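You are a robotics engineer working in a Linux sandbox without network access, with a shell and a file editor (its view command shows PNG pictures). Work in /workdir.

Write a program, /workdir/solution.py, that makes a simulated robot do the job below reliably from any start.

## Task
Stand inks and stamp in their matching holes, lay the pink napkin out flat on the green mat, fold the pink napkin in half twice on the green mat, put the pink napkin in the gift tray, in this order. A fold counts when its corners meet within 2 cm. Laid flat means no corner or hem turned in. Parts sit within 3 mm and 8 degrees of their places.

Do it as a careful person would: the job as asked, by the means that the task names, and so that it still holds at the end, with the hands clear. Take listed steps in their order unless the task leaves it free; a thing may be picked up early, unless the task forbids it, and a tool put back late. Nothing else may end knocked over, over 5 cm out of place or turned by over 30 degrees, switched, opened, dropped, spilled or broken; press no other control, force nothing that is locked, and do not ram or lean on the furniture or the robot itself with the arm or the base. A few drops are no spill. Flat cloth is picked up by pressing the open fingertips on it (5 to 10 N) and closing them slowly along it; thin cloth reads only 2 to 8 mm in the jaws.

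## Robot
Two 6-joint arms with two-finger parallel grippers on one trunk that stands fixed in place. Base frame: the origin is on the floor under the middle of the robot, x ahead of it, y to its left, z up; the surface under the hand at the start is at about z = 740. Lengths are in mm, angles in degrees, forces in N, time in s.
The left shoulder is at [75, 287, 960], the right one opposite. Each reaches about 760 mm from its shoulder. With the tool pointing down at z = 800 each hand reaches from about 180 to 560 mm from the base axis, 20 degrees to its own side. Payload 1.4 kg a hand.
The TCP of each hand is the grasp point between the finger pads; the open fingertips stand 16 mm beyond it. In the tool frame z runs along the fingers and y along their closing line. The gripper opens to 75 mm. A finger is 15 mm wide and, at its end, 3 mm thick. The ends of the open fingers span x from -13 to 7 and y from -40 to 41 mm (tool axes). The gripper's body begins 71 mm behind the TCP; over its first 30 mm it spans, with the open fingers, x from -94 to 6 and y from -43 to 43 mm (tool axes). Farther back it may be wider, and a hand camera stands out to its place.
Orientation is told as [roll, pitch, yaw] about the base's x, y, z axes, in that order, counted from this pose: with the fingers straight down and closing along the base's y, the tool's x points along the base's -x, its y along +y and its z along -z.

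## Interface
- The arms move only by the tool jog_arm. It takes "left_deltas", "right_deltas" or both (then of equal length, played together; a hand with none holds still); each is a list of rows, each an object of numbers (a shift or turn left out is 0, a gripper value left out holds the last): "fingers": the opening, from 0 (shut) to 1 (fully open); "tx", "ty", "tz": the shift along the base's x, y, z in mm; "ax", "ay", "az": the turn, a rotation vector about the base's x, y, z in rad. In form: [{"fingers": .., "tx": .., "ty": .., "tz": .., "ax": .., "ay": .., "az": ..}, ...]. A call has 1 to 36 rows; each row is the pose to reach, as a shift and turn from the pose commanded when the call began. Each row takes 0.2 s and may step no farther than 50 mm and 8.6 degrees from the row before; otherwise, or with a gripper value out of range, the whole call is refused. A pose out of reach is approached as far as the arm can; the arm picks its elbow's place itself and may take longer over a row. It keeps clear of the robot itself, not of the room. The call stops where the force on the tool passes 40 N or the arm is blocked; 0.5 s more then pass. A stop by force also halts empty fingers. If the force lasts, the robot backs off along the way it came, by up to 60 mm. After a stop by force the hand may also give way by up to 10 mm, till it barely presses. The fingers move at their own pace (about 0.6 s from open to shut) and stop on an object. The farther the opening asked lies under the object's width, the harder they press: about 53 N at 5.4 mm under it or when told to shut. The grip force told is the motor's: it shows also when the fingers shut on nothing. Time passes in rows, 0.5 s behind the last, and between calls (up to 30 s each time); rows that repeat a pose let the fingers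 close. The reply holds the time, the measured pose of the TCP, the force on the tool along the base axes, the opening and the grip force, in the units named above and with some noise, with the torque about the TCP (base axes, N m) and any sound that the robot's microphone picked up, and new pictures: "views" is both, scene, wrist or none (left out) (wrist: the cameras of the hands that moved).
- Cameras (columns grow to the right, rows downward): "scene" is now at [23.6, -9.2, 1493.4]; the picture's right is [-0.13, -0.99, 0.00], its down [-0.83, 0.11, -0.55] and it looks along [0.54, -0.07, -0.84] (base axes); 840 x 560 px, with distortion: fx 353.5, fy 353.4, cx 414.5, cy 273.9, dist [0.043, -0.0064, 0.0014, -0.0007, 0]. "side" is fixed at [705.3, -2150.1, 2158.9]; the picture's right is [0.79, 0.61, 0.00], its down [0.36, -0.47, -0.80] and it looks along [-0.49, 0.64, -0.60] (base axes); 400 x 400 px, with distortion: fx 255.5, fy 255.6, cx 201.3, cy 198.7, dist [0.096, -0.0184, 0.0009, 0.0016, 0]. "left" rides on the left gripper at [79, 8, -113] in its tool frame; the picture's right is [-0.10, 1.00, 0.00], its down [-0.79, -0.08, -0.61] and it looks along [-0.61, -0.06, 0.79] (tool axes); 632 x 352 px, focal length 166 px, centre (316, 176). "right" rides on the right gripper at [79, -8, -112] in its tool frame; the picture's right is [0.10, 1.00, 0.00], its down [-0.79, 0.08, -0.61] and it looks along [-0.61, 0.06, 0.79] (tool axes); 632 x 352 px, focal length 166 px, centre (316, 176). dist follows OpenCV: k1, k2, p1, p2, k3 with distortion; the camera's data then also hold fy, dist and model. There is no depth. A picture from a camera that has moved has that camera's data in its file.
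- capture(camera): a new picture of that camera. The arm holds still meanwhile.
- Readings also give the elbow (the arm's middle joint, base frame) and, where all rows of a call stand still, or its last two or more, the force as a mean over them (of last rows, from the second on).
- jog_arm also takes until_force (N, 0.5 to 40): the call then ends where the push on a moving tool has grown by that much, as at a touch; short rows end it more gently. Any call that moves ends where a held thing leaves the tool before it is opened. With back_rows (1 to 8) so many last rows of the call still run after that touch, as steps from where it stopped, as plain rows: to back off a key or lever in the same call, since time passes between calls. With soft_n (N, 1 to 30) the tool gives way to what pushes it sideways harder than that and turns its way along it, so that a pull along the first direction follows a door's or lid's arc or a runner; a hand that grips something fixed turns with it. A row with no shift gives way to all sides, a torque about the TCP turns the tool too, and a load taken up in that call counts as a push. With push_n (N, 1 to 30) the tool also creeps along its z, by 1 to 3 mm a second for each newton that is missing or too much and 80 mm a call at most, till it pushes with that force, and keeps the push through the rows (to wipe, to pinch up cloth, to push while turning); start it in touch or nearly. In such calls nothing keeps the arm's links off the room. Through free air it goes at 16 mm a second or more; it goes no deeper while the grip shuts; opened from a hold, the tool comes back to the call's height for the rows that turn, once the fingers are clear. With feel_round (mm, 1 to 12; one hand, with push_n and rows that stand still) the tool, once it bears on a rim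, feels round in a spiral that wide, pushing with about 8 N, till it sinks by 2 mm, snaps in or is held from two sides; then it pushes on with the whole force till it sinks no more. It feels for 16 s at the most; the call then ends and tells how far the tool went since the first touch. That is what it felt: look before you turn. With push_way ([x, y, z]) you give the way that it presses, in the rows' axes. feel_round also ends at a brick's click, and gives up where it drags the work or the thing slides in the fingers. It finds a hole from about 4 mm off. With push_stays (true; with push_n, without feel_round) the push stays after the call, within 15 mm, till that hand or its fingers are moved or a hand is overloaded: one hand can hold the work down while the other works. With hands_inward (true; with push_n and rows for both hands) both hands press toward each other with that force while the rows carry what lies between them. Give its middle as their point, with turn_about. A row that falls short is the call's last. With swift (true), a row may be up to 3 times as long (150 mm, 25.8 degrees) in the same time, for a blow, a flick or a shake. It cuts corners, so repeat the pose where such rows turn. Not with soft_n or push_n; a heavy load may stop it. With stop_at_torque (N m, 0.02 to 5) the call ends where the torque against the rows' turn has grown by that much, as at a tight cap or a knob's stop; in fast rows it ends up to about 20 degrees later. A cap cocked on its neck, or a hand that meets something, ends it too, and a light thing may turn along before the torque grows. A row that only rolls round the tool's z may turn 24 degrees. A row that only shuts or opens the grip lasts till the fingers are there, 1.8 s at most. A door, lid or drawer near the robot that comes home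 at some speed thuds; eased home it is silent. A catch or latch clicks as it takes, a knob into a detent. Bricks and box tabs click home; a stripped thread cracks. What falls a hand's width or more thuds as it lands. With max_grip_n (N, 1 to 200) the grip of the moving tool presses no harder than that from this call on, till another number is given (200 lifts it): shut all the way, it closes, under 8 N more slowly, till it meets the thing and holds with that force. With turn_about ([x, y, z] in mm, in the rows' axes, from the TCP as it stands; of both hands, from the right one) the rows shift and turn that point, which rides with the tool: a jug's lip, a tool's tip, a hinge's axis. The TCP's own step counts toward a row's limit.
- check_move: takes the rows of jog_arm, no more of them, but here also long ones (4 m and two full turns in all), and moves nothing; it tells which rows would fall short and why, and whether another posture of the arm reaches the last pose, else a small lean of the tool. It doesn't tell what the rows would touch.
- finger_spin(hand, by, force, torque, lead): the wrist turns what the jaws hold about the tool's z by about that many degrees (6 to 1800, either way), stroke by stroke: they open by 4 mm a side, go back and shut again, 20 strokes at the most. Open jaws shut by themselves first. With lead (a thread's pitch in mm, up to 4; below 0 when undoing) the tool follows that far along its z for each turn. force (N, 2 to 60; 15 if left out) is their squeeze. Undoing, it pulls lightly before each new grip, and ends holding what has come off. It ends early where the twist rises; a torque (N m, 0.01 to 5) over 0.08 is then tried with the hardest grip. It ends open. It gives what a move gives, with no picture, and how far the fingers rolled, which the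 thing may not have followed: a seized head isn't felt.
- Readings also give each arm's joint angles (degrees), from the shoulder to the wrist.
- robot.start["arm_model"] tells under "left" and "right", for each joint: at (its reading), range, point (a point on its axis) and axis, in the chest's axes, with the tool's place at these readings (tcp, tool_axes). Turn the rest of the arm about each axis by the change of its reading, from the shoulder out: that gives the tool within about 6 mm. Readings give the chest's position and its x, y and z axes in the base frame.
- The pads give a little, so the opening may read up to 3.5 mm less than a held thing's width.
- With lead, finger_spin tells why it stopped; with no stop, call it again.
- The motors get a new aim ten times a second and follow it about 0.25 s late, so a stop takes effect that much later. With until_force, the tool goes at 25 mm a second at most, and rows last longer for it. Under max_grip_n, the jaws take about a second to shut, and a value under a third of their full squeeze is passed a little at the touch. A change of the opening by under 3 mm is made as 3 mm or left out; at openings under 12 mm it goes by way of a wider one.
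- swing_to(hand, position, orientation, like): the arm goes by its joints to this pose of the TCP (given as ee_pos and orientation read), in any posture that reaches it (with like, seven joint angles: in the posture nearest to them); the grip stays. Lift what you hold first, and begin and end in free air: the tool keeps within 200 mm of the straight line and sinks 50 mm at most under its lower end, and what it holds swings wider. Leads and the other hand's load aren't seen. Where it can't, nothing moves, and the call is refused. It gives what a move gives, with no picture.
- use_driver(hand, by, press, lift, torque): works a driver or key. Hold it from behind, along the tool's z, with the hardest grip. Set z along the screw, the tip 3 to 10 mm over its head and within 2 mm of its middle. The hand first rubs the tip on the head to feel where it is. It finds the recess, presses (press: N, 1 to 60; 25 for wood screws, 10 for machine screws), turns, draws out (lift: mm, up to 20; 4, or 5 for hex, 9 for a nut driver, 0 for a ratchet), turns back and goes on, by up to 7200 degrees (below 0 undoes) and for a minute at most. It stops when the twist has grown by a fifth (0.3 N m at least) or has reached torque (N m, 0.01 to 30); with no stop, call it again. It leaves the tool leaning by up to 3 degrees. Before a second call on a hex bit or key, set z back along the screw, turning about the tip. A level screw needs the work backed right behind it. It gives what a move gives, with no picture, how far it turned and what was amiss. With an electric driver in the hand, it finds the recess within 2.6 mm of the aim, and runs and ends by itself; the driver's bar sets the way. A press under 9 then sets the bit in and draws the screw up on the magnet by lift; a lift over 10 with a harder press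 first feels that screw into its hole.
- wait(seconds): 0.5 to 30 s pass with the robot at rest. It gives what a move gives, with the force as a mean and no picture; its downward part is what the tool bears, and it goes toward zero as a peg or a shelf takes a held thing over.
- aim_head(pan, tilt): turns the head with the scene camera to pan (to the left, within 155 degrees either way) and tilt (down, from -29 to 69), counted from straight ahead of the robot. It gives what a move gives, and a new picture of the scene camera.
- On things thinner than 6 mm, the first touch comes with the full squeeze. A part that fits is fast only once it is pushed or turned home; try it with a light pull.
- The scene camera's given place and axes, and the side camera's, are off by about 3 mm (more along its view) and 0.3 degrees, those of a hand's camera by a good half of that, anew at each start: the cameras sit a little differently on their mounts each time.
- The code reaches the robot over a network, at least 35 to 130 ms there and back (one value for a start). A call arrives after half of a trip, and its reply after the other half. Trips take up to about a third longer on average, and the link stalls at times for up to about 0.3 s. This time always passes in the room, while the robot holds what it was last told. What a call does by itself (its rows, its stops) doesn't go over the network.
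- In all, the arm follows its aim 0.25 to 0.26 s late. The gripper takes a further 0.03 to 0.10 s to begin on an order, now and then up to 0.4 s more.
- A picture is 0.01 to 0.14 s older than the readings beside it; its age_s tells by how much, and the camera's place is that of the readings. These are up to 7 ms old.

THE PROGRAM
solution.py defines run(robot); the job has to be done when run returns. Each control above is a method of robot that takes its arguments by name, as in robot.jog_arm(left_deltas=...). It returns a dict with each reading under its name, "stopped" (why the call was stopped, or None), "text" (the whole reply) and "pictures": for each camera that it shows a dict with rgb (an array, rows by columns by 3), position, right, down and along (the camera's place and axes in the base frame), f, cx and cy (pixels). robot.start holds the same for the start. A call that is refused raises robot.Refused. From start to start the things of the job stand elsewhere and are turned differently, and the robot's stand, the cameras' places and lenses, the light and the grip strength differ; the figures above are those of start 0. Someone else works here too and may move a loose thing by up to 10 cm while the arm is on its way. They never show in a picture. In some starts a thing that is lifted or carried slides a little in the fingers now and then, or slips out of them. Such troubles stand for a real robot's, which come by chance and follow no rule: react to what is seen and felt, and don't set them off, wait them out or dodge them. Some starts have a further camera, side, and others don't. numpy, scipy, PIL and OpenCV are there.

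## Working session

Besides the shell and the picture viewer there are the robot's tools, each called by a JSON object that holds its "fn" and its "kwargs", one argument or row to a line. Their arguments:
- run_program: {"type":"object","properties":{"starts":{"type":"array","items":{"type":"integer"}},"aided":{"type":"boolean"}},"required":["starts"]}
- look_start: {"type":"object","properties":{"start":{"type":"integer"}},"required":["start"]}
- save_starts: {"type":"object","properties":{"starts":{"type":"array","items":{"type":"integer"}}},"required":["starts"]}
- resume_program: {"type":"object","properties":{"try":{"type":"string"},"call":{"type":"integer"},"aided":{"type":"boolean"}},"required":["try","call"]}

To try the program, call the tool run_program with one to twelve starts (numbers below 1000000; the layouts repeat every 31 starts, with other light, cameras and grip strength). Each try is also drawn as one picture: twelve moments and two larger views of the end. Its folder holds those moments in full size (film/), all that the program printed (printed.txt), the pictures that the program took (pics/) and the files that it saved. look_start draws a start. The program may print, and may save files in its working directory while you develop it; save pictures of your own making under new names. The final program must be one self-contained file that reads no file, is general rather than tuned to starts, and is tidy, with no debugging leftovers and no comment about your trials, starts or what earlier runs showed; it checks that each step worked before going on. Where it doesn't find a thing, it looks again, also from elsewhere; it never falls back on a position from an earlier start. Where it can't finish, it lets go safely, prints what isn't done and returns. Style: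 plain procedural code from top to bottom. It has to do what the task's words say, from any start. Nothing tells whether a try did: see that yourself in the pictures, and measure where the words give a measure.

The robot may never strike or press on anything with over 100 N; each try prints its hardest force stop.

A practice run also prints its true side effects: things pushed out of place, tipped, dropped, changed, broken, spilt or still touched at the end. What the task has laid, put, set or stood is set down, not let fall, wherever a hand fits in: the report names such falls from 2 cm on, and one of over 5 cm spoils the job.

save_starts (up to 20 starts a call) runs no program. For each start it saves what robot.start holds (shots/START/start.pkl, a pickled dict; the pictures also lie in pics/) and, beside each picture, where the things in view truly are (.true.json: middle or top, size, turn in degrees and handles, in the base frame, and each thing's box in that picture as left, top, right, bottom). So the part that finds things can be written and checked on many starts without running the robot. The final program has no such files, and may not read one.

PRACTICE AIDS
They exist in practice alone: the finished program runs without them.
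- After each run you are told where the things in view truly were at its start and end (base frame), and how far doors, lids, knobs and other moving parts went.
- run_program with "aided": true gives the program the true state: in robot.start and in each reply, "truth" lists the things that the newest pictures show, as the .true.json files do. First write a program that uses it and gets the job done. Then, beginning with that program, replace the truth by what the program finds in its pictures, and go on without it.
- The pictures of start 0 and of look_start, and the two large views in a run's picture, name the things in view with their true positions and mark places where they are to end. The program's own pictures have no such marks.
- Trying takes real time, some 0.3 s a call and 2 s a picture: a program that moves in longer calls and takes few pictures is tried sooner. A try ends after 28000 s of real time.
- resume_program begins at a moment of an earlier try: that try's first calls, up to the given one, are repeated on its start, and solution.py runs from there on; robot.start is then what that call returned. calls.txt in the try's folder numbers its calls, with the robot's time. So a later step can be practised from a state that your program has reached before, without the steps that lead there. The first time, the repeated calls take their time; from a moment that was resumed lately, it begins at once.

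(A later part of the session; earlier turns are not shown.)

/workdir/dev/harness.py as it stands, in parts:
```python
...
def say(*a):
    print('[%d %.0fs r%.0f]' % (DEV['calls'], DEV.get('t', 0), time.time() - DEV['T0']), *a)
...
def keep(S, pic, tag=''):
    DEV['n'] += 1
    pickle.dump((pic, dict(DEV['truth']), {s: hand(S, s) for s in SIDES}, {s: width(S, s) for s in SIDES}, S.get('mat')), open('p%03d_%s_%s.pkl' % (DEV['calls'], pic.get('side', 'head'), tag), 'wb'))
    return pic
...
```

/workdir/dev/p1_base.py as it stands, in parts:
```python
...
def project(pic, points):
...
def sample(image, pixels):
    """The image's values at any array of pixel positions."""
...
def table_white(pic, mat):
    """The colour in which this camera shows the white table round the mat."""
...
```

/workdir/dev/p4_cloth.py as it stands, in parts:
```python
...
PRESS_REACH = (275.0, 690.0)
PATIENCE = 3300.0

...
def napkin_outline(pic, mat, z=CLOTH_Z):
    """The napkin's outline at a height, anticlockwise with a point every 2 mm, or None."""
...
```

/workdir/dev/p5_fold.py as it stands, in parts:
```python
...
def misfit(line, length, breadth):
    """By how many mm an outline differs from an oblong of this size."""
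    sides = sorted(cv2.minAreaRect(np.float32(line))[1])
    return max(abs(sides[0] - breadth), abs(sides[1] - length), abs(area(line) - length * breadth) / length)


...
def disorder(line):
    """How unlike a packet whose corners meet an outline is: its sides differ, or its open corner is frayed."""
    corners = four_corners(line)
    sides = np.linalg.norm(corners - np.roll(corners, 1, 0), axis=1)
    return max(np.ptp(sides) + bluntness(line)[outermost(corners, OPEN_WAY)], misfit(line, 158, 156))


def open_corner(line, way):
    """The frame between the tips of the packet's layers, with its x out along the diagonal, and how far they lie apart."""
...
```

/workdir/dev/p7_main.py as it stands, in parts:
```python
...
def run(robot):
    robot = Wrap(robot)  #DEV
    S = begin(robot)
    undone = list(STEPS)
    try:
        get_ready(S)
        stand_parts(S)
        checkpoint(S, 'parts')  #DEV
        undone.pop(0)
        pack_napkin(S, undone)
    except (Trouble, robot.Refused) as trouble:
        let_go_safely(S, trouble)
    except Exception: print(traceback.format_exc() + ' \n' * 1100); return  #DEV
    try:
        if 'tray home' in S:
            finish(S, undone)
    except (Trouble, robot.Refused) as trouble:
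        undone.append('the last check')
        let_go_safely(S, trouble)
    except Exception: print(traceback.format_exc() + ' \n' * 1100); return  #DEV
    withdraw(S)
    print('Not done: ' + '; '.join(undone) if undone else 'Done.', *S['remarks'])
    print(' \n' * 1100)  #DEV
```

```bash
cd /workdir/dev; sed -i 's/^PATIENCE = 3300.0/PATIENCE = 3500.0/' p4_cloth.py; sed -i 's/except (Trouble, robot.Refused) as trouble/except (Trouble, robot.Refused, ValueError) as trouble/' p7_main.py; python3 build.py final; cp ../solution.py /tmp/final.py; cat /tmp/final.py /tmp/tail.py > ../solution.py
R=/workdir/runs/096_start103
(M=all timeout 60 python3 mock.py $R/ck_flat449.pkl $R/p449_head_combF.pkl $R/p474_head_fold1.pkl $R/p501_head_fold2.pkl $R/p512_head_fold2.pkl 2>&1 | tail -4) &
(M=put timeout 60 python3 mock.py $R/ck_staged539.pkl "$R/p539_head_nudged13>7.pkl" "$R/p539_head_nudged13>7.pkl" $R/p553_head_tray.pkl 2>&1 | tail -4) ; wait
python3 build.py final; python3 lint.py | grep -v shadow | head -3; tail -62 ../solution.py; grep -n "^$" -A2 ../solution.py | awk 'NR>0' >/dev/null; python3 - <<'E'
import re
s=open('/workdir/solution.py').read()
print('triple blanks',len(re.findall(r'\n\n\n\n',s)), [w for w in ('say(','keep(','judged','naplog','DEV','checkpoint',"'tag'",'truth','open(') if w in s])
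E
```

```text
True 28.599999999999998
taken 198.00000000000003
folded 11.897482776471698 [] 159.20000000000002
unused globals {'run'}
dups set()
Counter({'mat': 40, 'aim': 24, 'tray': 17, 'feet': 15, 'reply': 14, 'placed': 14, 'command': 11, 'model': 8, 'robot': 8, 'setbacks': 6, 'dice': 5, 'let go at': 5, 'white': 4, 'sightings': 4, 'heap': 4, 'astray': 3, 'mount': 3, 'remarks': 3, 'head error': 2, 'not found at': 2, 'tray home': 2})
        if cost < np.inf and pinch(S, {'left': bite}, 34, 6):
            lay(S, frame, 330, {'left': (0, None)})
        release(S)


# ---------------------------------------------------------------- the job

STEPS = ['standing the inks and the stamp in their holes', 'laying the napkin flat', 'folding it twice',
         'putting it in the tray']


def pack_napkin(S, undone):
    """Folds the napkin and puts it in the tray, and strikes these steps off the list of what is undone."""
    for _ in range(3):
        make_room(S)
        line = fold_twice(S)
        undone[:] = STEPS[3:]
        if put_in_tray(S, line):
            undone.clear()
            return
        if haste(S) > 0.5:
            break
        undone[:] = STEPS[1:]
        take_out(S)
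    raise Trouble('the napkin does not come to lie neatly in the tray')


def finish(S, undone):
    """Carries the tray back to where it stood, and checks that the parts and the napkin are still in their places."""
    if not move_tray(S, S['tray home'], 16, loaded=True):
        undone.append('carrying the tray back')
    survey(S)
    if len(S['placed']) < len(PARTS) and STEPS[0] not in undone:
        undone.insert(0, STEPS[0])
    if STEPS[3] not in undone and not lies_in_tray(S, look_at_napkin(S, z=CLOTH_Z + 4)):
        undone.append(STEPS[3])


def let_go_safely(S, trouble):
    print('Trouble:', trouble)
    release(S, [side for side in SIDES if 'tray' in S and holds_cloth(S, side)])
    withdraw(S)


def run(robot):
    S = begin(robot)
    undone = list(STEPS)
    try:
        get_ready(S)
        stand_parts(S)
        undone.pop(0)
        pack_napkin(S, undone)
    except (Trouble, robot.Refused, ValueError) as trouble:
        let_go_safely(S, trouble)
    try:
        if 'tray home' in S:
            finish(S, undone)
    except (Trouble, robot.Refused, ValueError) as trouble:
        undone.append('the last check')
        let_go_safely(S, trouble)
    withdraw(S)
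    print('Not done: ' + '; '.join(undone) if undone else 'Done.', *S['remarks'])
triple blanks 1 []
```

```bash
cd /workdir/dev; python3 - <<'E'
import re,glob
s=open('/workdir/solution.py').read()
i=s.index('\n\n\n\n');print(repr(s[i-80:i+90]))
s=s.replace('\n\n\n\n','\n\n\n');compile(s,'s','exec');open('/workdir/solution.py','w').write(s)
E
cp ../solution.py final98.py; mkdir -p old098; cp p[0-9]_*.py old098/; md5sum ../solution.py
```

```text
"mat'])\n    for side in SIDES:\n        calibrate(S, side)\n        park(S, [side])\n\n\n\n# ---------------------------------------------------------------- finding the inks, t"
1749e32ce565d0204e5b3ee9fb1b6551  ../solution.py
```

{"fn": "run_program", "kwargs": {
  "starts": [20,21,22,23,24,25,26,27,28,29,30],
  "aided": false
}}

```text
start 20: the program ran to its end; ended at 2786 s after 1630 calls; force stops 330, the hardest at 40 N; side effects: none; picture: runs/098_start20/film.png
truly, at the start (base frame, mm): gift tray middle [561.0, 210.0, 755.0], turned 168.0 degrees; blue ink bottle middle [327.0, -287.0, 769.0], turned -145.0 degrees; red ink bottle middle [448.0, -361.0, 769.0], turned -116.0 degrees; yellow ink bottle middle [368.0, -484.0, 769.0], turned -171.0 degrees; green ink bottle middle [393.0, -416.0, 769.0], turned 118.0 degrees; snowflake stamp middle [451.0, -300.0, 767.0], turned -13.0 degrees; pink napkin middle [625.0, -188.0, 757.0], its own corners [[606.0, -97.0, 744.0], [576.0, -181.0, 743.0], [632.0, -340.0, 741.0], [734.0, -161.0, 741.0]], 29% lying open; green mat top [525.0, 0.0, 742.0], turned -90.0 degrees; gift tray top [554.0, 179.0, 746.0], turned 168.0 degrees; green album page middle [446.0, -515.0, 755.0], turned -87.0 degrees; purple album page middle [532.0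, -515.0, 755.0], turned -88.0 degrees; ribbed drying rest middle [535.0, -515.0, 746.0], turned -90.0 degrees
truly, at the end (base frame, mm): gift tray middle [557.0, 210.0, 755.0], turned 168.0 degrees; blue ink bottle middle [657.0, 297.0, 774.0], turned -58.0 degrees; red ink bottle middle [619.0, 305.0, 774.0], turned -18.0 degrees; yellow ink bottle middle [581.0, 313.0, 774.0], turned -63.0 degrees; green ink bottle middle [543.0, 321.0, 774.0], turned -144.0 degrees; snowflake stamp middle [503.0, 330.0, 771.0], turned 65.0 degrees; pink napkin middle [539.0, 186.0, 750.0], its own corners [[591.0, 86.0, 764.0], [583.0, 113.0, 757.0], [595.0, 112.0, 752.0], [575.0, 81.0, 748.0]], 27% lying open; green mat top [525.0, 0.0, 742.0], turned -90.0 degrees; gift tray top [550.0, 180.0, 746.0], turned 168.0 degrees
Done.

start 21: the program ran to its end; ended at 1189 s after 684 calls; force stops 0; side effects: none; picture: runs/098_start21/film.png
truly, at the start (base frame, mm): gift tray middle [407.0, 283.0, 755.0], turned 164.0 degrees; blue ink bottle middle [374.0, -347.0, 769.0], turned 38.0 degrees; red ink bottle middle [320.0, -250.0, 769.0], turned -56.0 degrees; yellow ink bottle middle [433.0, -224.0, 769.0], turned 116.0 degrees; green ink bottle middle [293.0, -196.0, 769.0], turned -169.0 degrees; snowflake stamp middle [417.0, -286.0, 767.0], turned 179.0 degrees; pink napkin middle [566.0, -227.0, 757.0], its own corners [[538.0, -136.0, 744.0], [555.0, -250.0, 741.0], [636.0, -345.0, 741.0], [628.0, -157.0, 743.0]], 26% lying open; green mat top [475.0, 50.0, 742.0], turned -90.0 degrees; gift tray top [399.0, 253.0, 746.0], turned 164.0 degrees; green album page middle [396.0, -465.0, 755.0], turned -87.0 degrees; purple album page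 middle [482.0, -465.0, 755.0], turned -88.0 degrees; ribbed drying rest middle [485.0, -465.0, 746.0], turned -90.0 degrees; red album page middle [568.0, -465.0, 755.0], turned -91.0 degrees
truly, at the end (base frame, mm): gift tray middle [401.0, 286.0, 755.0], turned 164.0 degrees; blue ink bottle middle [508.0, 365.0, 774.0], turned 149.0 degrees; red ink bottle middle [471.0, 376.0, 774.0], turned 17.0 degrees; yellow ink bottle middle [434.0, 387.0, 774.0], turned -169.0 degrees; green ink bottle middle [396.0, 399.0, 774.0], turned -105.0 degrees; snowflake stamp middle [357.0, 410.0, 771.0], turned -100.0 degrees; pink napkin middle [366.0, 265.0, 751.0], its own corners [[410.0, 171.0, 747.0], [405.0, 176.0, 756.0], [400.0, 168.0, 748.0], [402.0, 189.0, 753.0]], 24% lying open; green mat top [475.0, 50.0, 742.0], turned -90.0 degrees; gift tray top [393.0, 256.0, 746.0], turned 164.0 degrees; green album page middle [396.0, -465.0, 755.0], turned -87.0 degrees; purple album page middle [482.0, -465.0, 755.0], turned -88.0 degrees; white album page middle [396.0, -603.0, 755.0], turned -89.0 degrees; ribbed drying rest middle [485.0, -465.0, 746.0], turned -90.0 degrees
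Done.

start 22: the program ran to its end; ended at 3432 s after 1971 calls; force stops 2, the hardest at 40 N; side effects: none; picture: runs/098_start22/film.png
truly, at the start (base frame, mm): gift tray middle [320.0, 325.0, 754.0], turned 179.0 degrees; blue ink bottle middle [384.0, -339.0, 769.0], turned -77.0 degrees; red ink bottle middle [295.0, -283.0, 769.0], turned -131.0 degrees; yellow ink bottle middle [243.0, -425.0, 769.0], turned -124.0 degrees; green ink bottle middle [184.0, -471.0, 769.0], turned -42.0 degrees; snowflake stamp middle [351.0, -427.0, 767.0], turned -88.0 degrees; pink napkin middle [464.0, -226.0, 760.0], its own corners [[445.0, -137.0, 743.0], [424.0, -225.0, 741.0], [485.0, -378.0, 741.0], [549.0, -164.0, 743.0]], 27% lying open; green mat top [375.0, 0.0, 742.0], turned -90.0 degrees; gift tray top [320.0, 294.0, 745.0], turned 179.0 degrees; green album page middle [296.0, -515.0, 755.0], turned -87.0 degrees; purple album page middle [382.0, -515.0, 755.0], turned -88.0 degrees; ribbed drying rest middle [385.0, -515.0, 746.0], turned -90.0 degrees; red album page middle [468.0, -515.0, 755.0], turned -91.0 degrees
truly, at the end (base frame, mm): gift tray middle [319.0, 326.0, 754.0], turned 179.0 degrees; blue ink bottle middle [401.0, 430.0, 773.0], turned 47.0 degrees; red ink bottle middle [362.0, 432.0, 773.0], turned -35.0 degrees; yellow ink bottle middle [323.0, 432.0, 773.0], turned 15.0 degrees; green ink bottle middle [284.0, 433.0, 773.0], turned -20.0 degrees; snowflake stamp middle [243.0, 434.0, 771.0], turned 30.0 degrees; pink napkin middle [330.0, 310.0, 750.0], its own corners [[405.0, 219.0, 748.0], [387.0, 248.0, 761.0], [412.0, 259.0, 764.0], [418.0, 235.0, 752.0]], 29% lying open; green mat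 top [375.0, 0.0, 742.0], turned -90.0 degrees; gift tray top [318.0, 295.0, 745.0], turned 179.0 degrees; green album page middle [296.0, -515.0, 755.0], turned -87.0 degrees; purple album page middle [382.0, -515.0, 755.0], turned -88.0 degrees; ribbed drying rest middle [385.0, -515.0, 746.0], turned -90.0 degrees; red album page middle [468.0, -515.0, 755.0], turned -91.0 degrees
Done. The corners of the folded napkin may lie over 2 cm apart.

start 23: the program ran to its end; ended at 2494 s after 1355 calls; force stops 1, the hardest at 40 N; side effects: none; picture: runs/098_start23/film.png
truly, at the start (base frame, mm): gift tray middle [539.0, 329.0, 754.0], turned 160.0 degrees; blue ink bottle middle [384.0, -250.0, 769.0], turned -172.0 degrees; red ink bottle middle [346.0, -449.0, 769.0], turned -24.0 degrees; yellow ink bottle middle [306.0, -294.0, 769.0], turned 46.0 degrees; green ink bottle middle [445.0, -275.0, 769.0], turned 119.0 degrees; snowflake stamp middle [503.0, -408.0, 767.0], turned 149.0 degrees; pink napkin middle [674.0, -245.0, 755.0], its own corners [[630.0, -169.0, 744.0], [657.0, -272.0, 741.0], [703.0, -398.0, 741.0], [754.0, -177.0, 741.0]], 28% lying open; green mat top [525.0, 0.0, 742.0], turned -90.0 degrees; gift tray top [528.0, 299.0, 745.0], turned 160.0 degrees; green album page middle [446.0, -515.0, 755.0], turned -87.0 degrees; white album page middle [446.0, -653.0, 755.0], turned -89.0 degrees; purple album page middle [532.0, -515.0, 755.0], turned -88.0 degrees; ribbed drying rest middle [535.0, -515.0, 746.0], turned -90.0 degrees; album front cover middle [536.0, -653.0, 756.0], turned -92.0 degrees; ribbed drying rest middle [535.0, -653.0, 746.0], turned -90.0 degrees; red album page middle [618.0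, -515.0, 755.0], turned -91.0 degrees
truly, at the end (base frame, mm): gift tray middle [535.0, 327.0, 754.0], turned 160.0 degrees; blue ink bottle middle [646.0, 400.0, 773.0], turned -89.0 degrees; red ink bottle middle [610.0, 413.0, 773.0], turned 86.0 degrees; yellow ink bottle middle [573.0, 426.0, 773.0], turned 118.0 degrees; green ink bottle middle [537.0, 439.0, 773.0], turned -168.0 degrees; snowflake stamp middle [498.0, 453.0, 771.0], turned -121.0 degrees; pink napkin middle [456.0, -23.0, 747.0], its own corners [[518.0, -103.0, 750.0], [512.0, -96.0, 764.0], [538.0, -93.0, 747.0], [524.0, -101.0, 747.0]], 25% lying open; green mat top [525.0, 0.0, 742.0], turned -90.0 degrees; gift tray top [525.0, 298.0, 745.0], turned 160.0 degrees; green album page middle [446.0, -515.0, 755.0], turned -87.0 degrees
Trouble: the tray cannot be brought up to the napkin
Not done: putting it in the tray The corners of the folded napkin may lie over 2 cm apart.

start 24: the program ran to its end; ended at 1195 s after 692 calls; force stops 0; side effects: none; picture: runs/098_start24/film.png
truly, at the start (base frame, mm): gift tray middle [434.0, 262.0, 755.0], turned 153.0 degrees; blue ink bottle middle [314.0, -332.0, 769.0], turned 132.0 degrees; red ink bottle middle [346.0, -207.0, 769.0], turned 153.0 degrees; yellow ink bottle middle [449.0, -335.0, 769.0], turned -84.0 degrees; green ink bottle middle [295.0, -246.0, 769.0], turned -87.0 degrees; snowflake stamp middle [472.0, -226.0, 767.0], turned -101.0 degrees; pink napkin middle [584.0, -170.0, 761.0], its own corners [[582.0, -74.0, 744.0], [556.0, -152.0, 745.0], [580.0, -325.0, 741.0], [627.0, -118.0, 765.0]], 22% lying open; green mat top [475.0, 50.0, 742.0], turned -90.0 degrees; gift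 tray top [420.0, 234.0, 746.0], turned 153.0 degrees; green album page middle [396.0, -465.0, 755.0], turned -87.0 degrees; purple album page middle [482.0, -465.0, 755.0], turned -88.0 degrees
truly, at the end (base frame, mm): gift tray middle [433.0, 263.0, 755.0], turned 153.0 degrees; blue ink bottle middle [552.0, 322.0, 774.0], turned -121.0 degrees; red ink bottle middle [518.0, 340.0, 774.0], turned -154.0 degrees; yellow ink bottle middle [483.0, 357.0, 774.0], turned -4.0 degrees; green ink bottle middle [448.0, 375.0, 774.0], turned -25.0 degrees; snowflake stamp middle [412.0, 393.0, 771.0], turned -39.0 degrees; pink napkin middle [399.0, 243.0, 752.0], its own corners [[438.0, 145.0, 748.0], [429.0, 146.0, 755.0], [422.0, 144.0, 748.0], [422.0, 148.0, 754.0]], 26% lying open; green mat top [475.0, 50.0, 742.0], turned -90.0 degrees; gift tray top [419.0, 235.0, 746.0], turned 153.0 degrees; green album page middle [396.0, -465.0, 755.0], turned -87.0 degrees; purple album page middle [482.0, -465.0, 755.0], turned -88.0 degrees; white album page middle [396.0, -603.0, 755.0], turned -89.0 degrees; ribbed drying rest middle [485.0, -465.0, 746.0], turned -90.0 degrees
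Done.

start 25: the program ran to its end; ended at 1347 s after 781 calls; force stops 0; side effects: none; picture: runs/098_start25/film.png
truly, at the start (base frame, mm): gift tray middle [387.0, 337.0, 754.0], turned -112.0 degrees; blue ink bottle middle [341.0, -251.0, 769.0], turned 19.0 degrees; red ink bottle middle [200.0, -306.0, 769.0], turned 39.0 degrees; yellow ink bottle middle [285.0, -405.0, 769.0], turned 118.0 degrees; green ink bottle middle [286.0, -269.0, 769.0], turned -158.0 degrees; snowflake stamp middle [393.0, -361.0, 767.0], turned -77.0 degrees; pink napkin middle [477.0, -227.0, 758.0], its own corners [[460.0, -136.0, 744.0], [432.0, -231.0, 741.0], [511.0, -370.0, 741.0], [558.0, -166.0, 743.0]], 29% lying open; green mat top [375.0, 0.0, 742.0], turned -90.0 degrees; gift tray top [416.0, 325.0, 746.0], turned -112.0 degrees; green album page middle [296.0, -515.0, 755.0], turned -87.0 degrees; purple album page middle [382.0, -515.0, 755.0], turned -88.0 degrees; ribbed drying rest middle [385.0, -515.0, 746.0], turned -90.0 degrees
truly, at the end (base frame, mm): gift tray middle [391.0, 333.0, 754.0], turned -112.0 degrees; blue ink bottle middle [323.0, 448.0, 773.0], turned 130.0 degrees; red ink bottle middle [307.0, 411.0, 773.0], turned -53.0 degrees; yellow ink bottle middle [293.0, 375.0, 773.0], turned -59.0 degrees; green ink bottle middle [278.0, 339.0, 773.0], turned -11.0 degrees; snowflake stamp middle [263.0, 300.0, 771.0], turned -48.0 degrees; pink napkin middle [411.0, 313.0, 749.0], its own corners [[500.0, 367.0, 753.0], [518.0, 348.0, 753.0], [522.0, 347.0, 747.0], [493.0, 353.0, 758.0]], 27% lying open; green mat top [375.0, 0.0, 742.0], turned -90.0 degrees; gift tray top [420.0, 322.0, 746.0], turned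 -112.0 degrees; green album page middle [296.0, -515.0, 755.0], turned -87.0 degrees; purple album page middle [382.0, -515.0, 755.0], turned -88.0 degrees; ribbed drying rest middle [385.0, -515.0, 746.0], turned -90.0 degrees; red album page middle [468.0, -515.0, 755.0], turned -91.0 degrees
Done.

start 26: the program ran to its end; ended at 1015 s after 599 calls; force stops 0; side effects: none; picture: runs/098_start26/film.png
truly, at the start (base frame, mm): gift tray middle [486.0, 296.0, 754.0], turned -19.0 degrees; blue ink bottle middle [403.0, -369.0, 769.0], turned 86.0 degrees; red ink bottle middle [377.0, -542.0, 769.0], turned 7.0 degrees; yellow ink bottle middle [458.0, -348.0, 769.0], turned 109.0 degrees; green ink bottle middle [345.0, -364.0, 769.0], turned -32.0 degrees; snowflake stamp middle [368.0, -272.0, 767.0], turned 31.0 degrees; pink napkin middle [652.0, -246.0, 759.0], its own corners [[646.0, -159.0, 743.0], [600.0, -230.0, 741.0], [654.0, -390.0, 741.0], [685.0, -199.0, 759.0]], 25% lying open; green mat top [525.0, 0.0, 742.0], turned -90.0 degrees; gift tray top [496.0, 326.0, 745.0], turned -19.0 degrees; green album page middle [446.0, -515.0, 755.0], turned -87.0 degrees; purple album page middle [532.0, -515.0, 755.0], turned -88.0 degrees; ribbed drying rest middle [535.0, -515.0, 746.0], turned -90.0 degrees; red album page middle [618.0, -515.0, 755.0], turned -91.0 degrees
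truly, at the end (base frame, mm): gift tray middle [479.0, 298.0, 754.0], turned -18.0 degrees; blue ink bottle middle [371.0, 222.0, 775.0], turned 178.0 degrees; red ink bottle middle [408.0, 210.0, 775.0], turned 124.0 degrees; yellow ink bottle middle [445.0, 198.0, 775.0], turned -165.0 degrees; green ink bottle middle [482.0, 186.0, 775.0], turned 57.0 degrees; snowflake stamp middle [522.0, 173.0, 773.0], turned 101.0 degrees; pink napkin middle [498.0, 322.0, 748.0], its own corners [[446.0, 414.0, 751.0], [451.0, 404.0, 759.0], [452.0, 420.0, 745.0], [448.0, 417.0, 751.0]], 26% lying open; green mat top [525.0, 0.0, 742.0], turned -90.0 degrees; gift tray top [489.0, 328.0, 745.0], turned -18.0 degrees; green album page middle [446.0, -515.0, 755.0], turned -87.0 degrees
Done.

start 27: the program ran to its end; ended at 1040 s after 599 calls; force stops 0; side effects: none; picture: runs/098_start27/film.png
truly, at the start (base frame, mm): gift tray middle [473.0, 303.0, 754.0], turned 99.0 degrees; blue ink bottle middle [486.0, -319.0, 769.0], turned 120.0 degrees; red ink bottle middle [391.0, -237.0, 769.0], turned 150.0 degrees; yellow ink bottle middle [309.0, -358.0, 769.0], turned 135.0 degrees; green ink bottle middle [450.0, -215.0, 769.0], turned 71.0 degrees; snowflake stamp middle [319.0, -274.0, 767.0], turned -20.0 degrees; pink napkin middle [621.0, -200.0, 759.0], its own corners [[576.0, -123.0, 744.0], [572.0, -220.0, 741.0], [707.0, -305.0, 741.0], [650.0, -108.0, 743.0]], 32% lying open; green mat top [475.0, 50.0, 742.0], turned -90.0 degrees; gift tray top [442.0, 299.0, 746.0], turned 99.0 degrees; green album page middle [396.0, -465.0, 755.0], turned -87.0 degrees; purple album page middle [482.0, -465.0, 755.0], turned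 -88.0 degrees; ribbed drying rest middle [485.0, -465.0, 746.0], turned -90.0 degrees
truly, at the end (base frame, mm): gift tray middle [476.0, 302.0, 754.0], turned 99.0 degrees; blue ink bottle middle [594.0, 239.0, 775.0], turned -146.0 degrees; red ink bottle middle [588.0, 279.0, 775.0], turned -171.0 degrees; yellow ink bottle middle [581.0, 317.0, 774.0], turned -173.0 degrees; green ink bottle middle [575.0, 355.0, 774.0], turned 100.0 degrees; snowflake stamp middle [569.0, 397.0, 771.0], turned 78.0 degrees; pink napkin middle [435.0, 314.0, 749.0], its own corners [[358.0, 229.0, 755.0], [391.0, 224.0, 755.0], [387.0, 238.0, 753.0], [358.0, 232.0, 752.0]], 27% lying open; green mat top [475.0, 50.0, 742.0], turned -90.0 degrees; gift tray top [445.0, 297.0, 746.0], turned 99.0 degrees; green album page middle [396.0, -465.0, 755.0], turned -87.0 degrees; purple album page middle [482.0, -465.0, 755.0], turned -88.0 degrees
Done.

start 28: the program ran to its end; ended at 1583 s after 918 calls; force stops 2, the hardest at 40 N; side effects: none; picture: runs/098_start28/film.png
truly, at the start (base frame, mm): gift tray middle [465.0, 313.0, 755.0], turned -121.0 degrees; blue ink bottle middle [421.0, -363.0, 769.0], turned 74.0 degrees; red ink bottle middle [384.0, -226.0, 769.0], turned -121.0 degrees; yellow ink bottle middle [332.0, -319.0, 769.0], turned 28.0 degrees; green ink bottle middle [256.0, -159.0, 769.0], turned 145.0 degrees; snowflake stamp middle [293.0, -235.0, 767.0], turned -180.0 degrees; pink napkin middle [539.0, -175.0, 759.0], its own corners [[492.0, -96.0, 743.0], [550.0, -200.0, 740.0], [600.0, -318.0, 741.0], [540.0, -108.0, 774.0]], 21% lying open; green mat top [475.0, 50.0, 742.0], turned -90.0 degrees; gift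 tray top [491.0, 297.0, 746.0], turned -121.0 degrees; green album page middle [396.0, -465.0, 755.0], turned -87.0 degrees; purple album page middle [482.0, -465.0, 755.0], turned -88.0 degrees; ribbed drying rest middle [485.0, -465.0, 746.0], turned -90.0 degrees
truly, at the end (base frame, mm): gift tray middle [451.0, 420.0, 753.0], turned -106.0 degrees; blue ink bottle middle [372.0, 527.0, 773.0], turned -144.0 degrees; red ink bottle middle [361.0, 489.0, 773.0], turned 32.0 degrees; yellow ink bottle middle [350.0, 452.0, 773.0], turned -169.0 degrees; green ink bottle middle [340.0, 414.0, 773.0], turned -89.0 degrees; snowflake stamp middle [328.0, 374.0, 771.0], turned -18.0 degrees; pink napkin middle [427.0, -50.0, 746.0], its own corners [[488.0, -128.0, 752.0], [471.0, -126.0, 751.0], [495.0, -132.0, 752.0], [499.0, -123.0, 752.0]], 26% lying open; green mat top [475.0, 50.0, 742.0], turned -90.0 degrees; gift tray top [481.0, 411.0, 744.0], turned -106.0 degrees; green album page middle [396.0, -465.0, 755.0], turned -87.0 degrees; purple album page middle [482.0, -465.0, 755.0], turned -88.0 degrees
Trouble: the tray cannot be brought up to the napkin
Not done: putting it in the tray; carrying the tray back

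start 29: the program ran to its end; ended at 3162 s after 1692 calls; force stops 2, the hardest at 40 N; side effects: none; picture: runs/098_start29/film.png
truly, at the start (base frame, mm): gift tray middle [438.0, 236.0, 755.0], turned -170.0 degrees; blue ink bottle middle [260.0, -259.0, 769.0], turned -165.0 degrees; red ink bottle middle [394.0, -297.0, 769.0], turned -41.0 degrees; yellow ink bottle middle [352.0, -206.0, 769.0], turned 95.0 degrees; green ink bottle middle [332.0, -288.0, 769.0], turned -33.0 degrees; snowflake stamp middle [458.0, -342.0, 767.0], turned -100.0 degrees; pink napkin middle [577.0, -157.0, 760.0], its own corners [[573.0, -65.0, 744.0], [540.0, -140.0, 743.0], [589.0, -308.0, 741.0], [697.0, -118.0, 741.0]], 34% lying open; green mat top [475.0, 50.0, 742.0], turned -90.0 degrees; gift tray top [443.0, 205.0, 747.0], turned -170.0 degrees; green album page middle [396.0, -465.0, 755.0], turned -87.0 degrees; purple album page middle [482.0, -465.0, 755.0], turned -88.0 degrees; ribbed drying rest middle [485.0, -465.0, 746.0], turned -90.0 degrees; red album page middle [568.0, -465.0, 755.0], turned -91.0 degrees; white album page middle [396.0, -603.0, 755.0], turned -89.0 degrees
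truly, at the end (base frame, mm): gift tray middle [436.0, 235.0, 755.0], turned -170.0 degrees; blue ink bottle middle [496.0, 353.0, 774.0], turned -33.0 degrees; red ink bottle middle [457.0, 346.0, 774.0], turned 50.0 degrees; yellow ink bottle middle [419.0, 340.0, 774.0], turned 179.0 degrees; green ink bottle middle [380.0, 333.0, 774.0], turned 65.0 degrees; snowflake stamp middle [340.0, 325.0, 772.0], turned 13.0 degrees; pink napkin middle [422.0, 199.0, 752.0], its own corners [[508.0, 146.0, 756.0], [477.0, 157.0, 765.0], [511.0, 130.0, 752.0], [483.0, 141.0, 751.0]], 25% lying open; green mat top [475.0, 50.0, 742.0], turned -90.0 degrees; gift tray top [441.0, 204.0, 747.0], turned -170.0 degrees; green album page middle [396.0, -465.0, 755.0], turned -87.0 degrees; purple album page middle [482.0, -465.0, 755.0], turned -88.0 degrees
Done. A corner or hem may have been turned in when the napkin lay flat. The corners of the folded napkin may lie over 2 cm apart.

start 30: the program ran to its end; ended at 2587 s after 1352 calls; force stops 0; side effects: none; picture: runs/098_start30/film.png
truly, at the start (base frame, mm): gift tray middle [380.0, 210.0, 754.0], turned -24.0 degrees; blue ink bottle middle [323.0, -458.0, 769.0], turned 42.0 degrees; red ink bottle middle [418.0, -386.0, 769.0], turned -92.0 degrees; yellow ink bottle middle [323.0, -400.0, 769.0], turned 140.0 degrees; green ink bottle middle [425.0, -468.0, 769.0], turned 114.0 degrees; snowflake stamp middle [220.0, -223.0, 767.0], turned -106.0 degrees; pink napkin middle [550.0, -323.0, 756.0], its own corners [[529.0, -232.0, 744.0], [514.0, -321.0, 741.0], [590.0, -468.0, 741.0], [632.0, -262.0, 741.0]], 30% lying open; green mat top [425.0, -100.0, 742.0], turned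 -90.0 degrees; gift tray top [392.0, 238.0, 745.0], turned -24.0 degrees; green album page middle [347.0, -615.0, 755.0], turned -87.0 degrees; white album page middle [347.0, -753.0, 755.0], turned -89.0 degrees; purple album page middle [433.0, -615.0, 755.0], turned -88.0 degrees; ribbed drying rest middle [435.0, -615.0, 746.0], turned -90.0 degrees; album front cover middle [436.0, -753.0, 756.0], turned -92.0 degrees; ribbed drying rest middle [435.0, -753.0, 746.0], turned -90.0 degrees; red album page middle [519.0, -615.0, 755.0], turned -91.0 degrees
truly, at the end (base frame, mm): gift tray middle [377.0, 209.0, 754.0], turned -24.0 degrees; blue ink bottle middle [260.0, 145.0, 775.0], turned 135.0 degrees; red ink bottle middle [296.0, 129.0, 775.0], turned -16.0 degrees; yellow ink bottle middle [332.0, 112.0, 775.0], turned -145.0 degrees; green ink bottle middle [368.0, 97.0, 775.0], turned -156.0 degrees; snowflake stamp middle [406.0, 81.0, 773.0], turned -12.0 degrees; pink napkin middle [387.0, 221.0, 750.0], its own corners [[473.0, 272.0, 759.0], [493.0, 238.0, 746.0], [491.0, 235.0, 755.0], [487.0, 247.0, 745.0]], 26% lying open; green mat top [425.0, -100.0, 742.0], turned -90.0 degrees; gift tray top [389.0, 237.0, 745.0], turned -24.0 degrees; green album page middle [347.0, -615.0, 755.0], turned -87.0 degrees
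Done. The corners of the folded napkin may lie over 2 cm apart.
```

```bash
cd /workdir/runs; ls 098_start27 098_start27/pics | tail -22 | tr '\n' ' '; echo; tail -75 098_start27/calls.txt | cut -c1-150; cat 098_start27/pics/$(ls 098_start27/pics | grep json | tail -1) | head -c 600
```

```text
571_scene.json 571_scene.png 591_scene.json 591_scene.png 592_scene.json 592_scene.png 593_scene.json 593_scene.png 610_scene.json 610_scene.png 611_scene.json 611_scene.png 625_scene.json 625_scene.png 626_scene.json 626_scene.png 643_scene.json 643_scene.png 644_scene.json 644_scene.png 645_scene.json 645_scene.png 
525 918.8 s capture
526 922.7 s jog_arm
527 923.9 s jog_arm
528 925.1 s jog_arm
529 926.1 s jog_arm
530 927.1 s jog_arm
531 928.1 s jog_arm
532 930.4 s jog_arm
533 932.2 s jog_arm
534 933.2 s jog_arm
535 935.2 s jog_arm
536 937.1 s jog_arm
537 938.1 s jog_arm
538 940.1 s jog_arm
539 941.9 s jog_arm
540 942.9 s jog_arm
541 945.0 s jog_arm
542 947.6 s jog_arm
543 949.4 s jog_arm
544 953.0 s jog_arm
545 953.1 s capture
546 953.3 s capture
547 953.7 s capture
548 957.4 s jog_arm
549 958.4 s jog_arm
550 959.4 s jog_arm
551 960.5 s jog_arm
552 961.9 s jog_arm
553 962.9 s jog_arm
554 963.9 s jog_arm
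555 965.7 s jog_arm
556 967.1 s jog_arm
557 971.1 s jog_arm
558 972.3 s jog_arm
559 973.3 s jog_arm
560 975.2 s jog_arm
561 976.8 s jog_arm
562 978.2 s jog_arm
563 981.2 s jog_arm
564 981.3 s capture
565 981.7 s capture
566 985.4 s jog_arm
567 986.8 s jog_arm
568 987.8 s jog_arm
569 988.8 s jog_arm
570 990.5 s jog_arm
571 992.7 s jog_arm
572 994.1 s jog_arm
573 1001.9 s jog_arm
574 1004.2 s jog_arm
575 1005.2 s jog_arm
576 1006.8 s jog_arm
577 1008.0 s jog_arm
578 1010.4 s jog_arm
579 1010.5 s capture
580 1010.7 s capture
581 1014.6 s jog_arm
582 1015.6 s jog_arm
583 1016.6 s jog_arm
584 1017.7 s jog_arm
585 1019.1 s jog_arm
586 1020.1 s jog_arm
587 1021.1 s jog_arm
588 1022.8 s jog_arm
589 1024.2 s jog_arm
590 1028.2 s jog_arm
591 1029.2 s jog_arm
592 1030.2 s jog_arm
593 1032.1 s jog_arm
594 1033.7 s jog_arm
595 1035.1 s jog_arm
596 1038.5 s jog_arm
597 1038.6 s capture
598 1039.0 s capture
599 1039.5 s capture
{"position": [22.8, -0.0, 1491.8], "right": [-0.0003, -1.0, 0.0], "down": [-0.8487, 0.0002, -0.5289], "along": [0.5289, -0.0002, -0.8487], "f": 319.0, "cx": 414.5, "cy": 273.9, "fy": 318.9, "dist": [0.043, -0.0064, 0.0014, -0.0007, 0], "model": "radial", "age_s": 0.04}
```

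View /workdir/runs/098_start28/film.png

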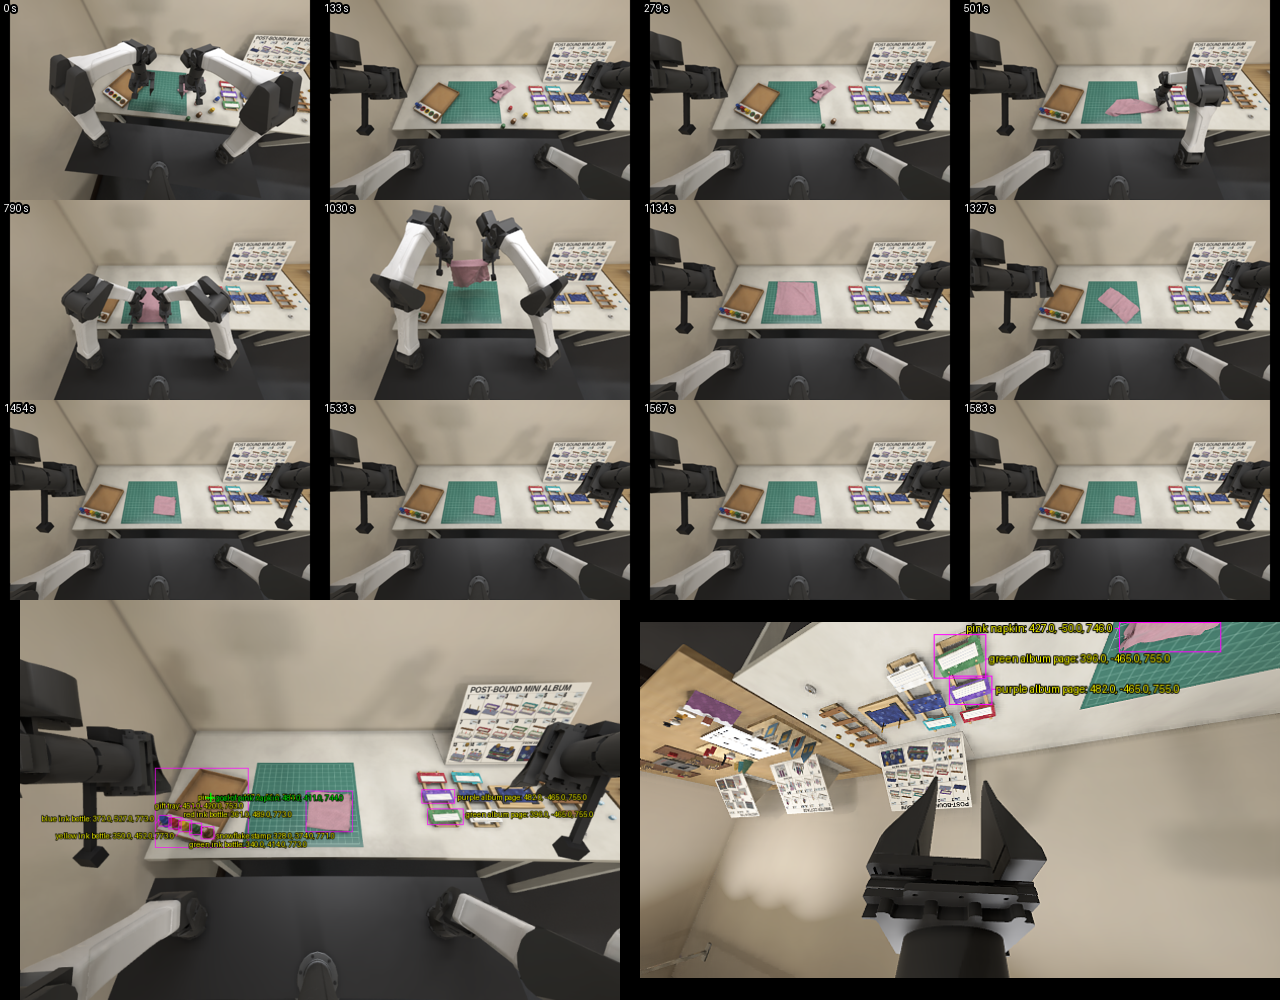

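```bash
cd /workdir/dev; cat > t67.py <<'E'
import glob,json,sys
exec(open('/workdir/dev/final98.py').read())
def load(f):
    p=json.load(open(f[:-4]+'.json'));p['rgb']=cv2.imread(f)[...,::-1].copy();p['position']=np.array(p['position']);return p
MAT={20:(525,0),21:(475,50),22:(375,0),23:(525,0),24:(475,50),25:(375,0),26:(525,0),27:(475,50),28:(475,50),29:(475,50),30:(425,-100)}
rows=[]
for n in map(int,sys.argv[2:]):
    fs=sorted(glob.glob('/workdir/runs/098_start%d/pics/*_scene.png'%n),key=lambda f:int(f.split('/')[-1].split('_')[0]))
    mat=np.r_[MAT[n],0.];white=table_white(load(fs[2]),mat);tiles=[];last=-9
    for f in fs[-24:]:
        k=int(f.split('/')[-1].split('_')[0])
        if k-last<3: continue
        last=k
        pic=load(f);pic['white']=white;line=napkin_outline(pic,mat,747)
        if line is None or misfit(line,158,156)>40: continue
        c=line.mean(0);g=np.moveaxis(np.indices((200,200)),0,-1)*-1.25+125+c
        im=sample(pic['rgb'].astype(np.float32),project(pic,np.dstack([g,np.full((200,200),748.)]))).clip(0,255).astype(np.uint8).copy()
        cv2.putText(im,'%d/%d d%.0f g%.0f,%.0f'%(n,k,disorder(line),open_corner(line,-50)[1],open_corner(line,-80)[1]),(2,12),0,.45,(255,255,0));tiles.append(im)
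    tiles=tiles[-8:];rows.append(np.hstack([np.zeros((200,200,3),np.uint8)]*(8-len(tiles))+tiles))
cv2.imwrite(sys.argv[1],np.vstack(rows)[...,::-1])
E
python3 t67.py m1.png 20 21 24 25 26 27 & python3 t67.py m2.png 22 23 28 29 30; wait
cd ../runs; for n in 28 23; do echo == $n; tail -150 098_start$n/calls.txt | awk '{printf "%s:%s%s ",$1,$2,($4=="capture"?"C":($4=="jog_arm"?"":$4))}'; echo; done; ls 098_start28
```

```text
== 28
769:1340.1 770:1341.1 771:1342.0 772:1343.0 773:1345.6 774:1349.7 775:1351.3 776:1352.3 777:1353.2 778:1354.2 779:1361.6 780:1363.0 781:1365.3 782:1370.1 783:1371.0 784:1375.4 785:1377.2 786:1378.6 787:1383.5 788:1383.6C 789:1387.2 790:1388.4 791:1389.5 792:1390.5 793:1391.5 794:1392.4 795:1394.6 796:1396.3 797:1397.3 798:1399.3 799:1403.0 800:1404.8 801:1408.2 802:1408.3C 803:1411.7 804:1412.9 805:1414.0 806:1415.0 807:1415.9 808:1416.9 809:1419.1 810:1420.8 811:1421.8 812:1423.8 813:1425.5 814:1426.5 815:1428.6 816:1432.3 817:1434.1 818:1437.7 819:1437.8C 820:1437.9C 821:1438.9C 822:1442.5 823:1443.5 824:1444.8 825:1445.8 826:1447.4 827:1448.5 828:1450.1 829:1451.5 830:1454.0 831:1454.1C 832:1457.9 833:1458.9 834:1460.2 835:1461.2 836:1462.8 837:1463.9 838:1465.5 839:1466.8 840:1469.5 841:1469.6C 842:1473.2 843:1474.1 844:1475.1 845:1476.4 846:1477.4 847:1478.4 848:1479.7 849:1480.9 850:1482.4 851:1483.8 852:1486.3 853:1486.4C 854:1490.0 855:1491.0 856:1491.9 857:1493.3 858:1494.3 859:1495.2 860:1496.6 861:1497.7 862:1499.3 863:1500.6 864:1503.2 865:1503.2C 866:1508.9 867:1510.5 868:1511.8 869:1513.1 870:1516.5 871:1516.5C 872:1519.8 873:1520.8 874:1521.8 875:1522.8 876:1524.1 877:1525.1 878:1526.7 879:1527.8 880:1529.4 881:1530.7 882:1533.3 883:1533.3C 884:1536.8 885:1537.8 886:1539.2 887:1540.1 888:1541.1 889:1542.7 890:1543.9 891:1545.4 892:1546.8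 893:1549.4 894:1549.4C 895:1552.9 896:1553.9 897:1554.8 898:1555.8 899:1557.1 900:1558.1 901:1559.0 902:1560.4 903:1561.6 904:1563.1 905:1564.5 906:1567.1 907:1567.1C 908:1570.6 909:1571.5 910:1572.9 911:1573.9 912:1575.9 913:1577.1 914:1578.6 915:1580.0 916:1582.6 917:1582.6C 918:1582.9C 
== 23
1205:2207.7 1206:2209.4 1207:2210.9 1208:2213.8 1209:2213.9C 1210:2221.0 1211:2226.0 1212:2227.1 1213:2228.3 1214:2229.2 1215:2230.3 1216:2231.2 1217:2233.2 1218:2234.8 1219:2235.8 1220:2237.8 1221:2245.4 1222:2247.3 1223:2249.4 1224:2253.6 1225:2254.6 1226:2258.3 1227:2260.1 1228:2261.3 1229:2266.4 1230:2267.4 1231:2268.7 1232:2269.9 1233:2273.4 1234:2273.5C 1235:2276.8 1236:2282.9 1237:2284.5 1238:2285.7 1239:2286.6 1240:2287.6 1241:2288.6 1242:2291.3 1243:2293.7 1244:2294.7 1245:2297.5 1246:2301.4 1247:2303.0 1248:2303.9 1249:2304.9 1250:2305.8 1251:2308.2 1252:2309.7 1253:2311.1 1254:2313.3 1255:2318.1 1256:2319.0 1257:2323.2 1258:2325.0 1259:2326.4 1260:2331.4 1261:2331.4C 1262:2335.3 1263:2336.5 1264:2337.6 1265:2338.6 1266:2339.5 1267:2340.5 1268:2342.9 1269:2346.4 1270:2347.7 1271:2351.7 1272:2351.8C 1273:2355.4 1274:2356.6 1275:2357.7 1276:2358.7 1277:2361.0 1278:2363.1 1279:2364.1 1280:2366.2 1281:2368.4 1282:2370.1 1283:2373.9 1284:2373.9C 1285:2374.1C 1286:2374.6C 1287:2379.7 1288:2380.7 1289:2381.7 1290:2382.7 1291:2384.0 1292:2385.0 1293:2386.0 1294:2387.3 1295:2388.7 1296:2392.8 1297:2392.9C 1298:2398.2 1299:2399.2 1300:2400.2 1301:2401.1 1302:2402.4 1303:2403.4 1304:2405.1 1305:2406.3 1306:2407.8 1307:2409.2 1308:2413.4 1309:2413.4C 1310:2418.8 1311:2419.7 1312:2420.7 1313:2421.7 1314:2423.0 1315:2424.6 1316:2425.7 1317:2428.1 1318:2429.4 1319:2433.6 1320:2433.6C 1321:2439.0 1322:2439.9 1323:2440.9 1324:2441.9 1325:2443.2 1326:2444.2 1327:2445.1 1328:2446.5 1329:2447.8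 1330:2452.0 1331:2452.1C 1332:2458.1 1333:2459.7 1334:2461.0 1335:2462.2 1336:2466.2 1337:2466.2C 1338:2471.6 1339:2472.6 1340:2473.5 1341:2474.9 1342:2475.8 1343:2476.8 1344:2478.3 1345:2479.7 1346:2482.7 1347:2483.6 1348:2484.6 1349:2486.3 1350:2488.7 1351:2490.2 1352:2493.8 1353:2493.8C 1354:2494.1C 
calls.txt
film
film.png
pics
printed.txt
solution.py
```

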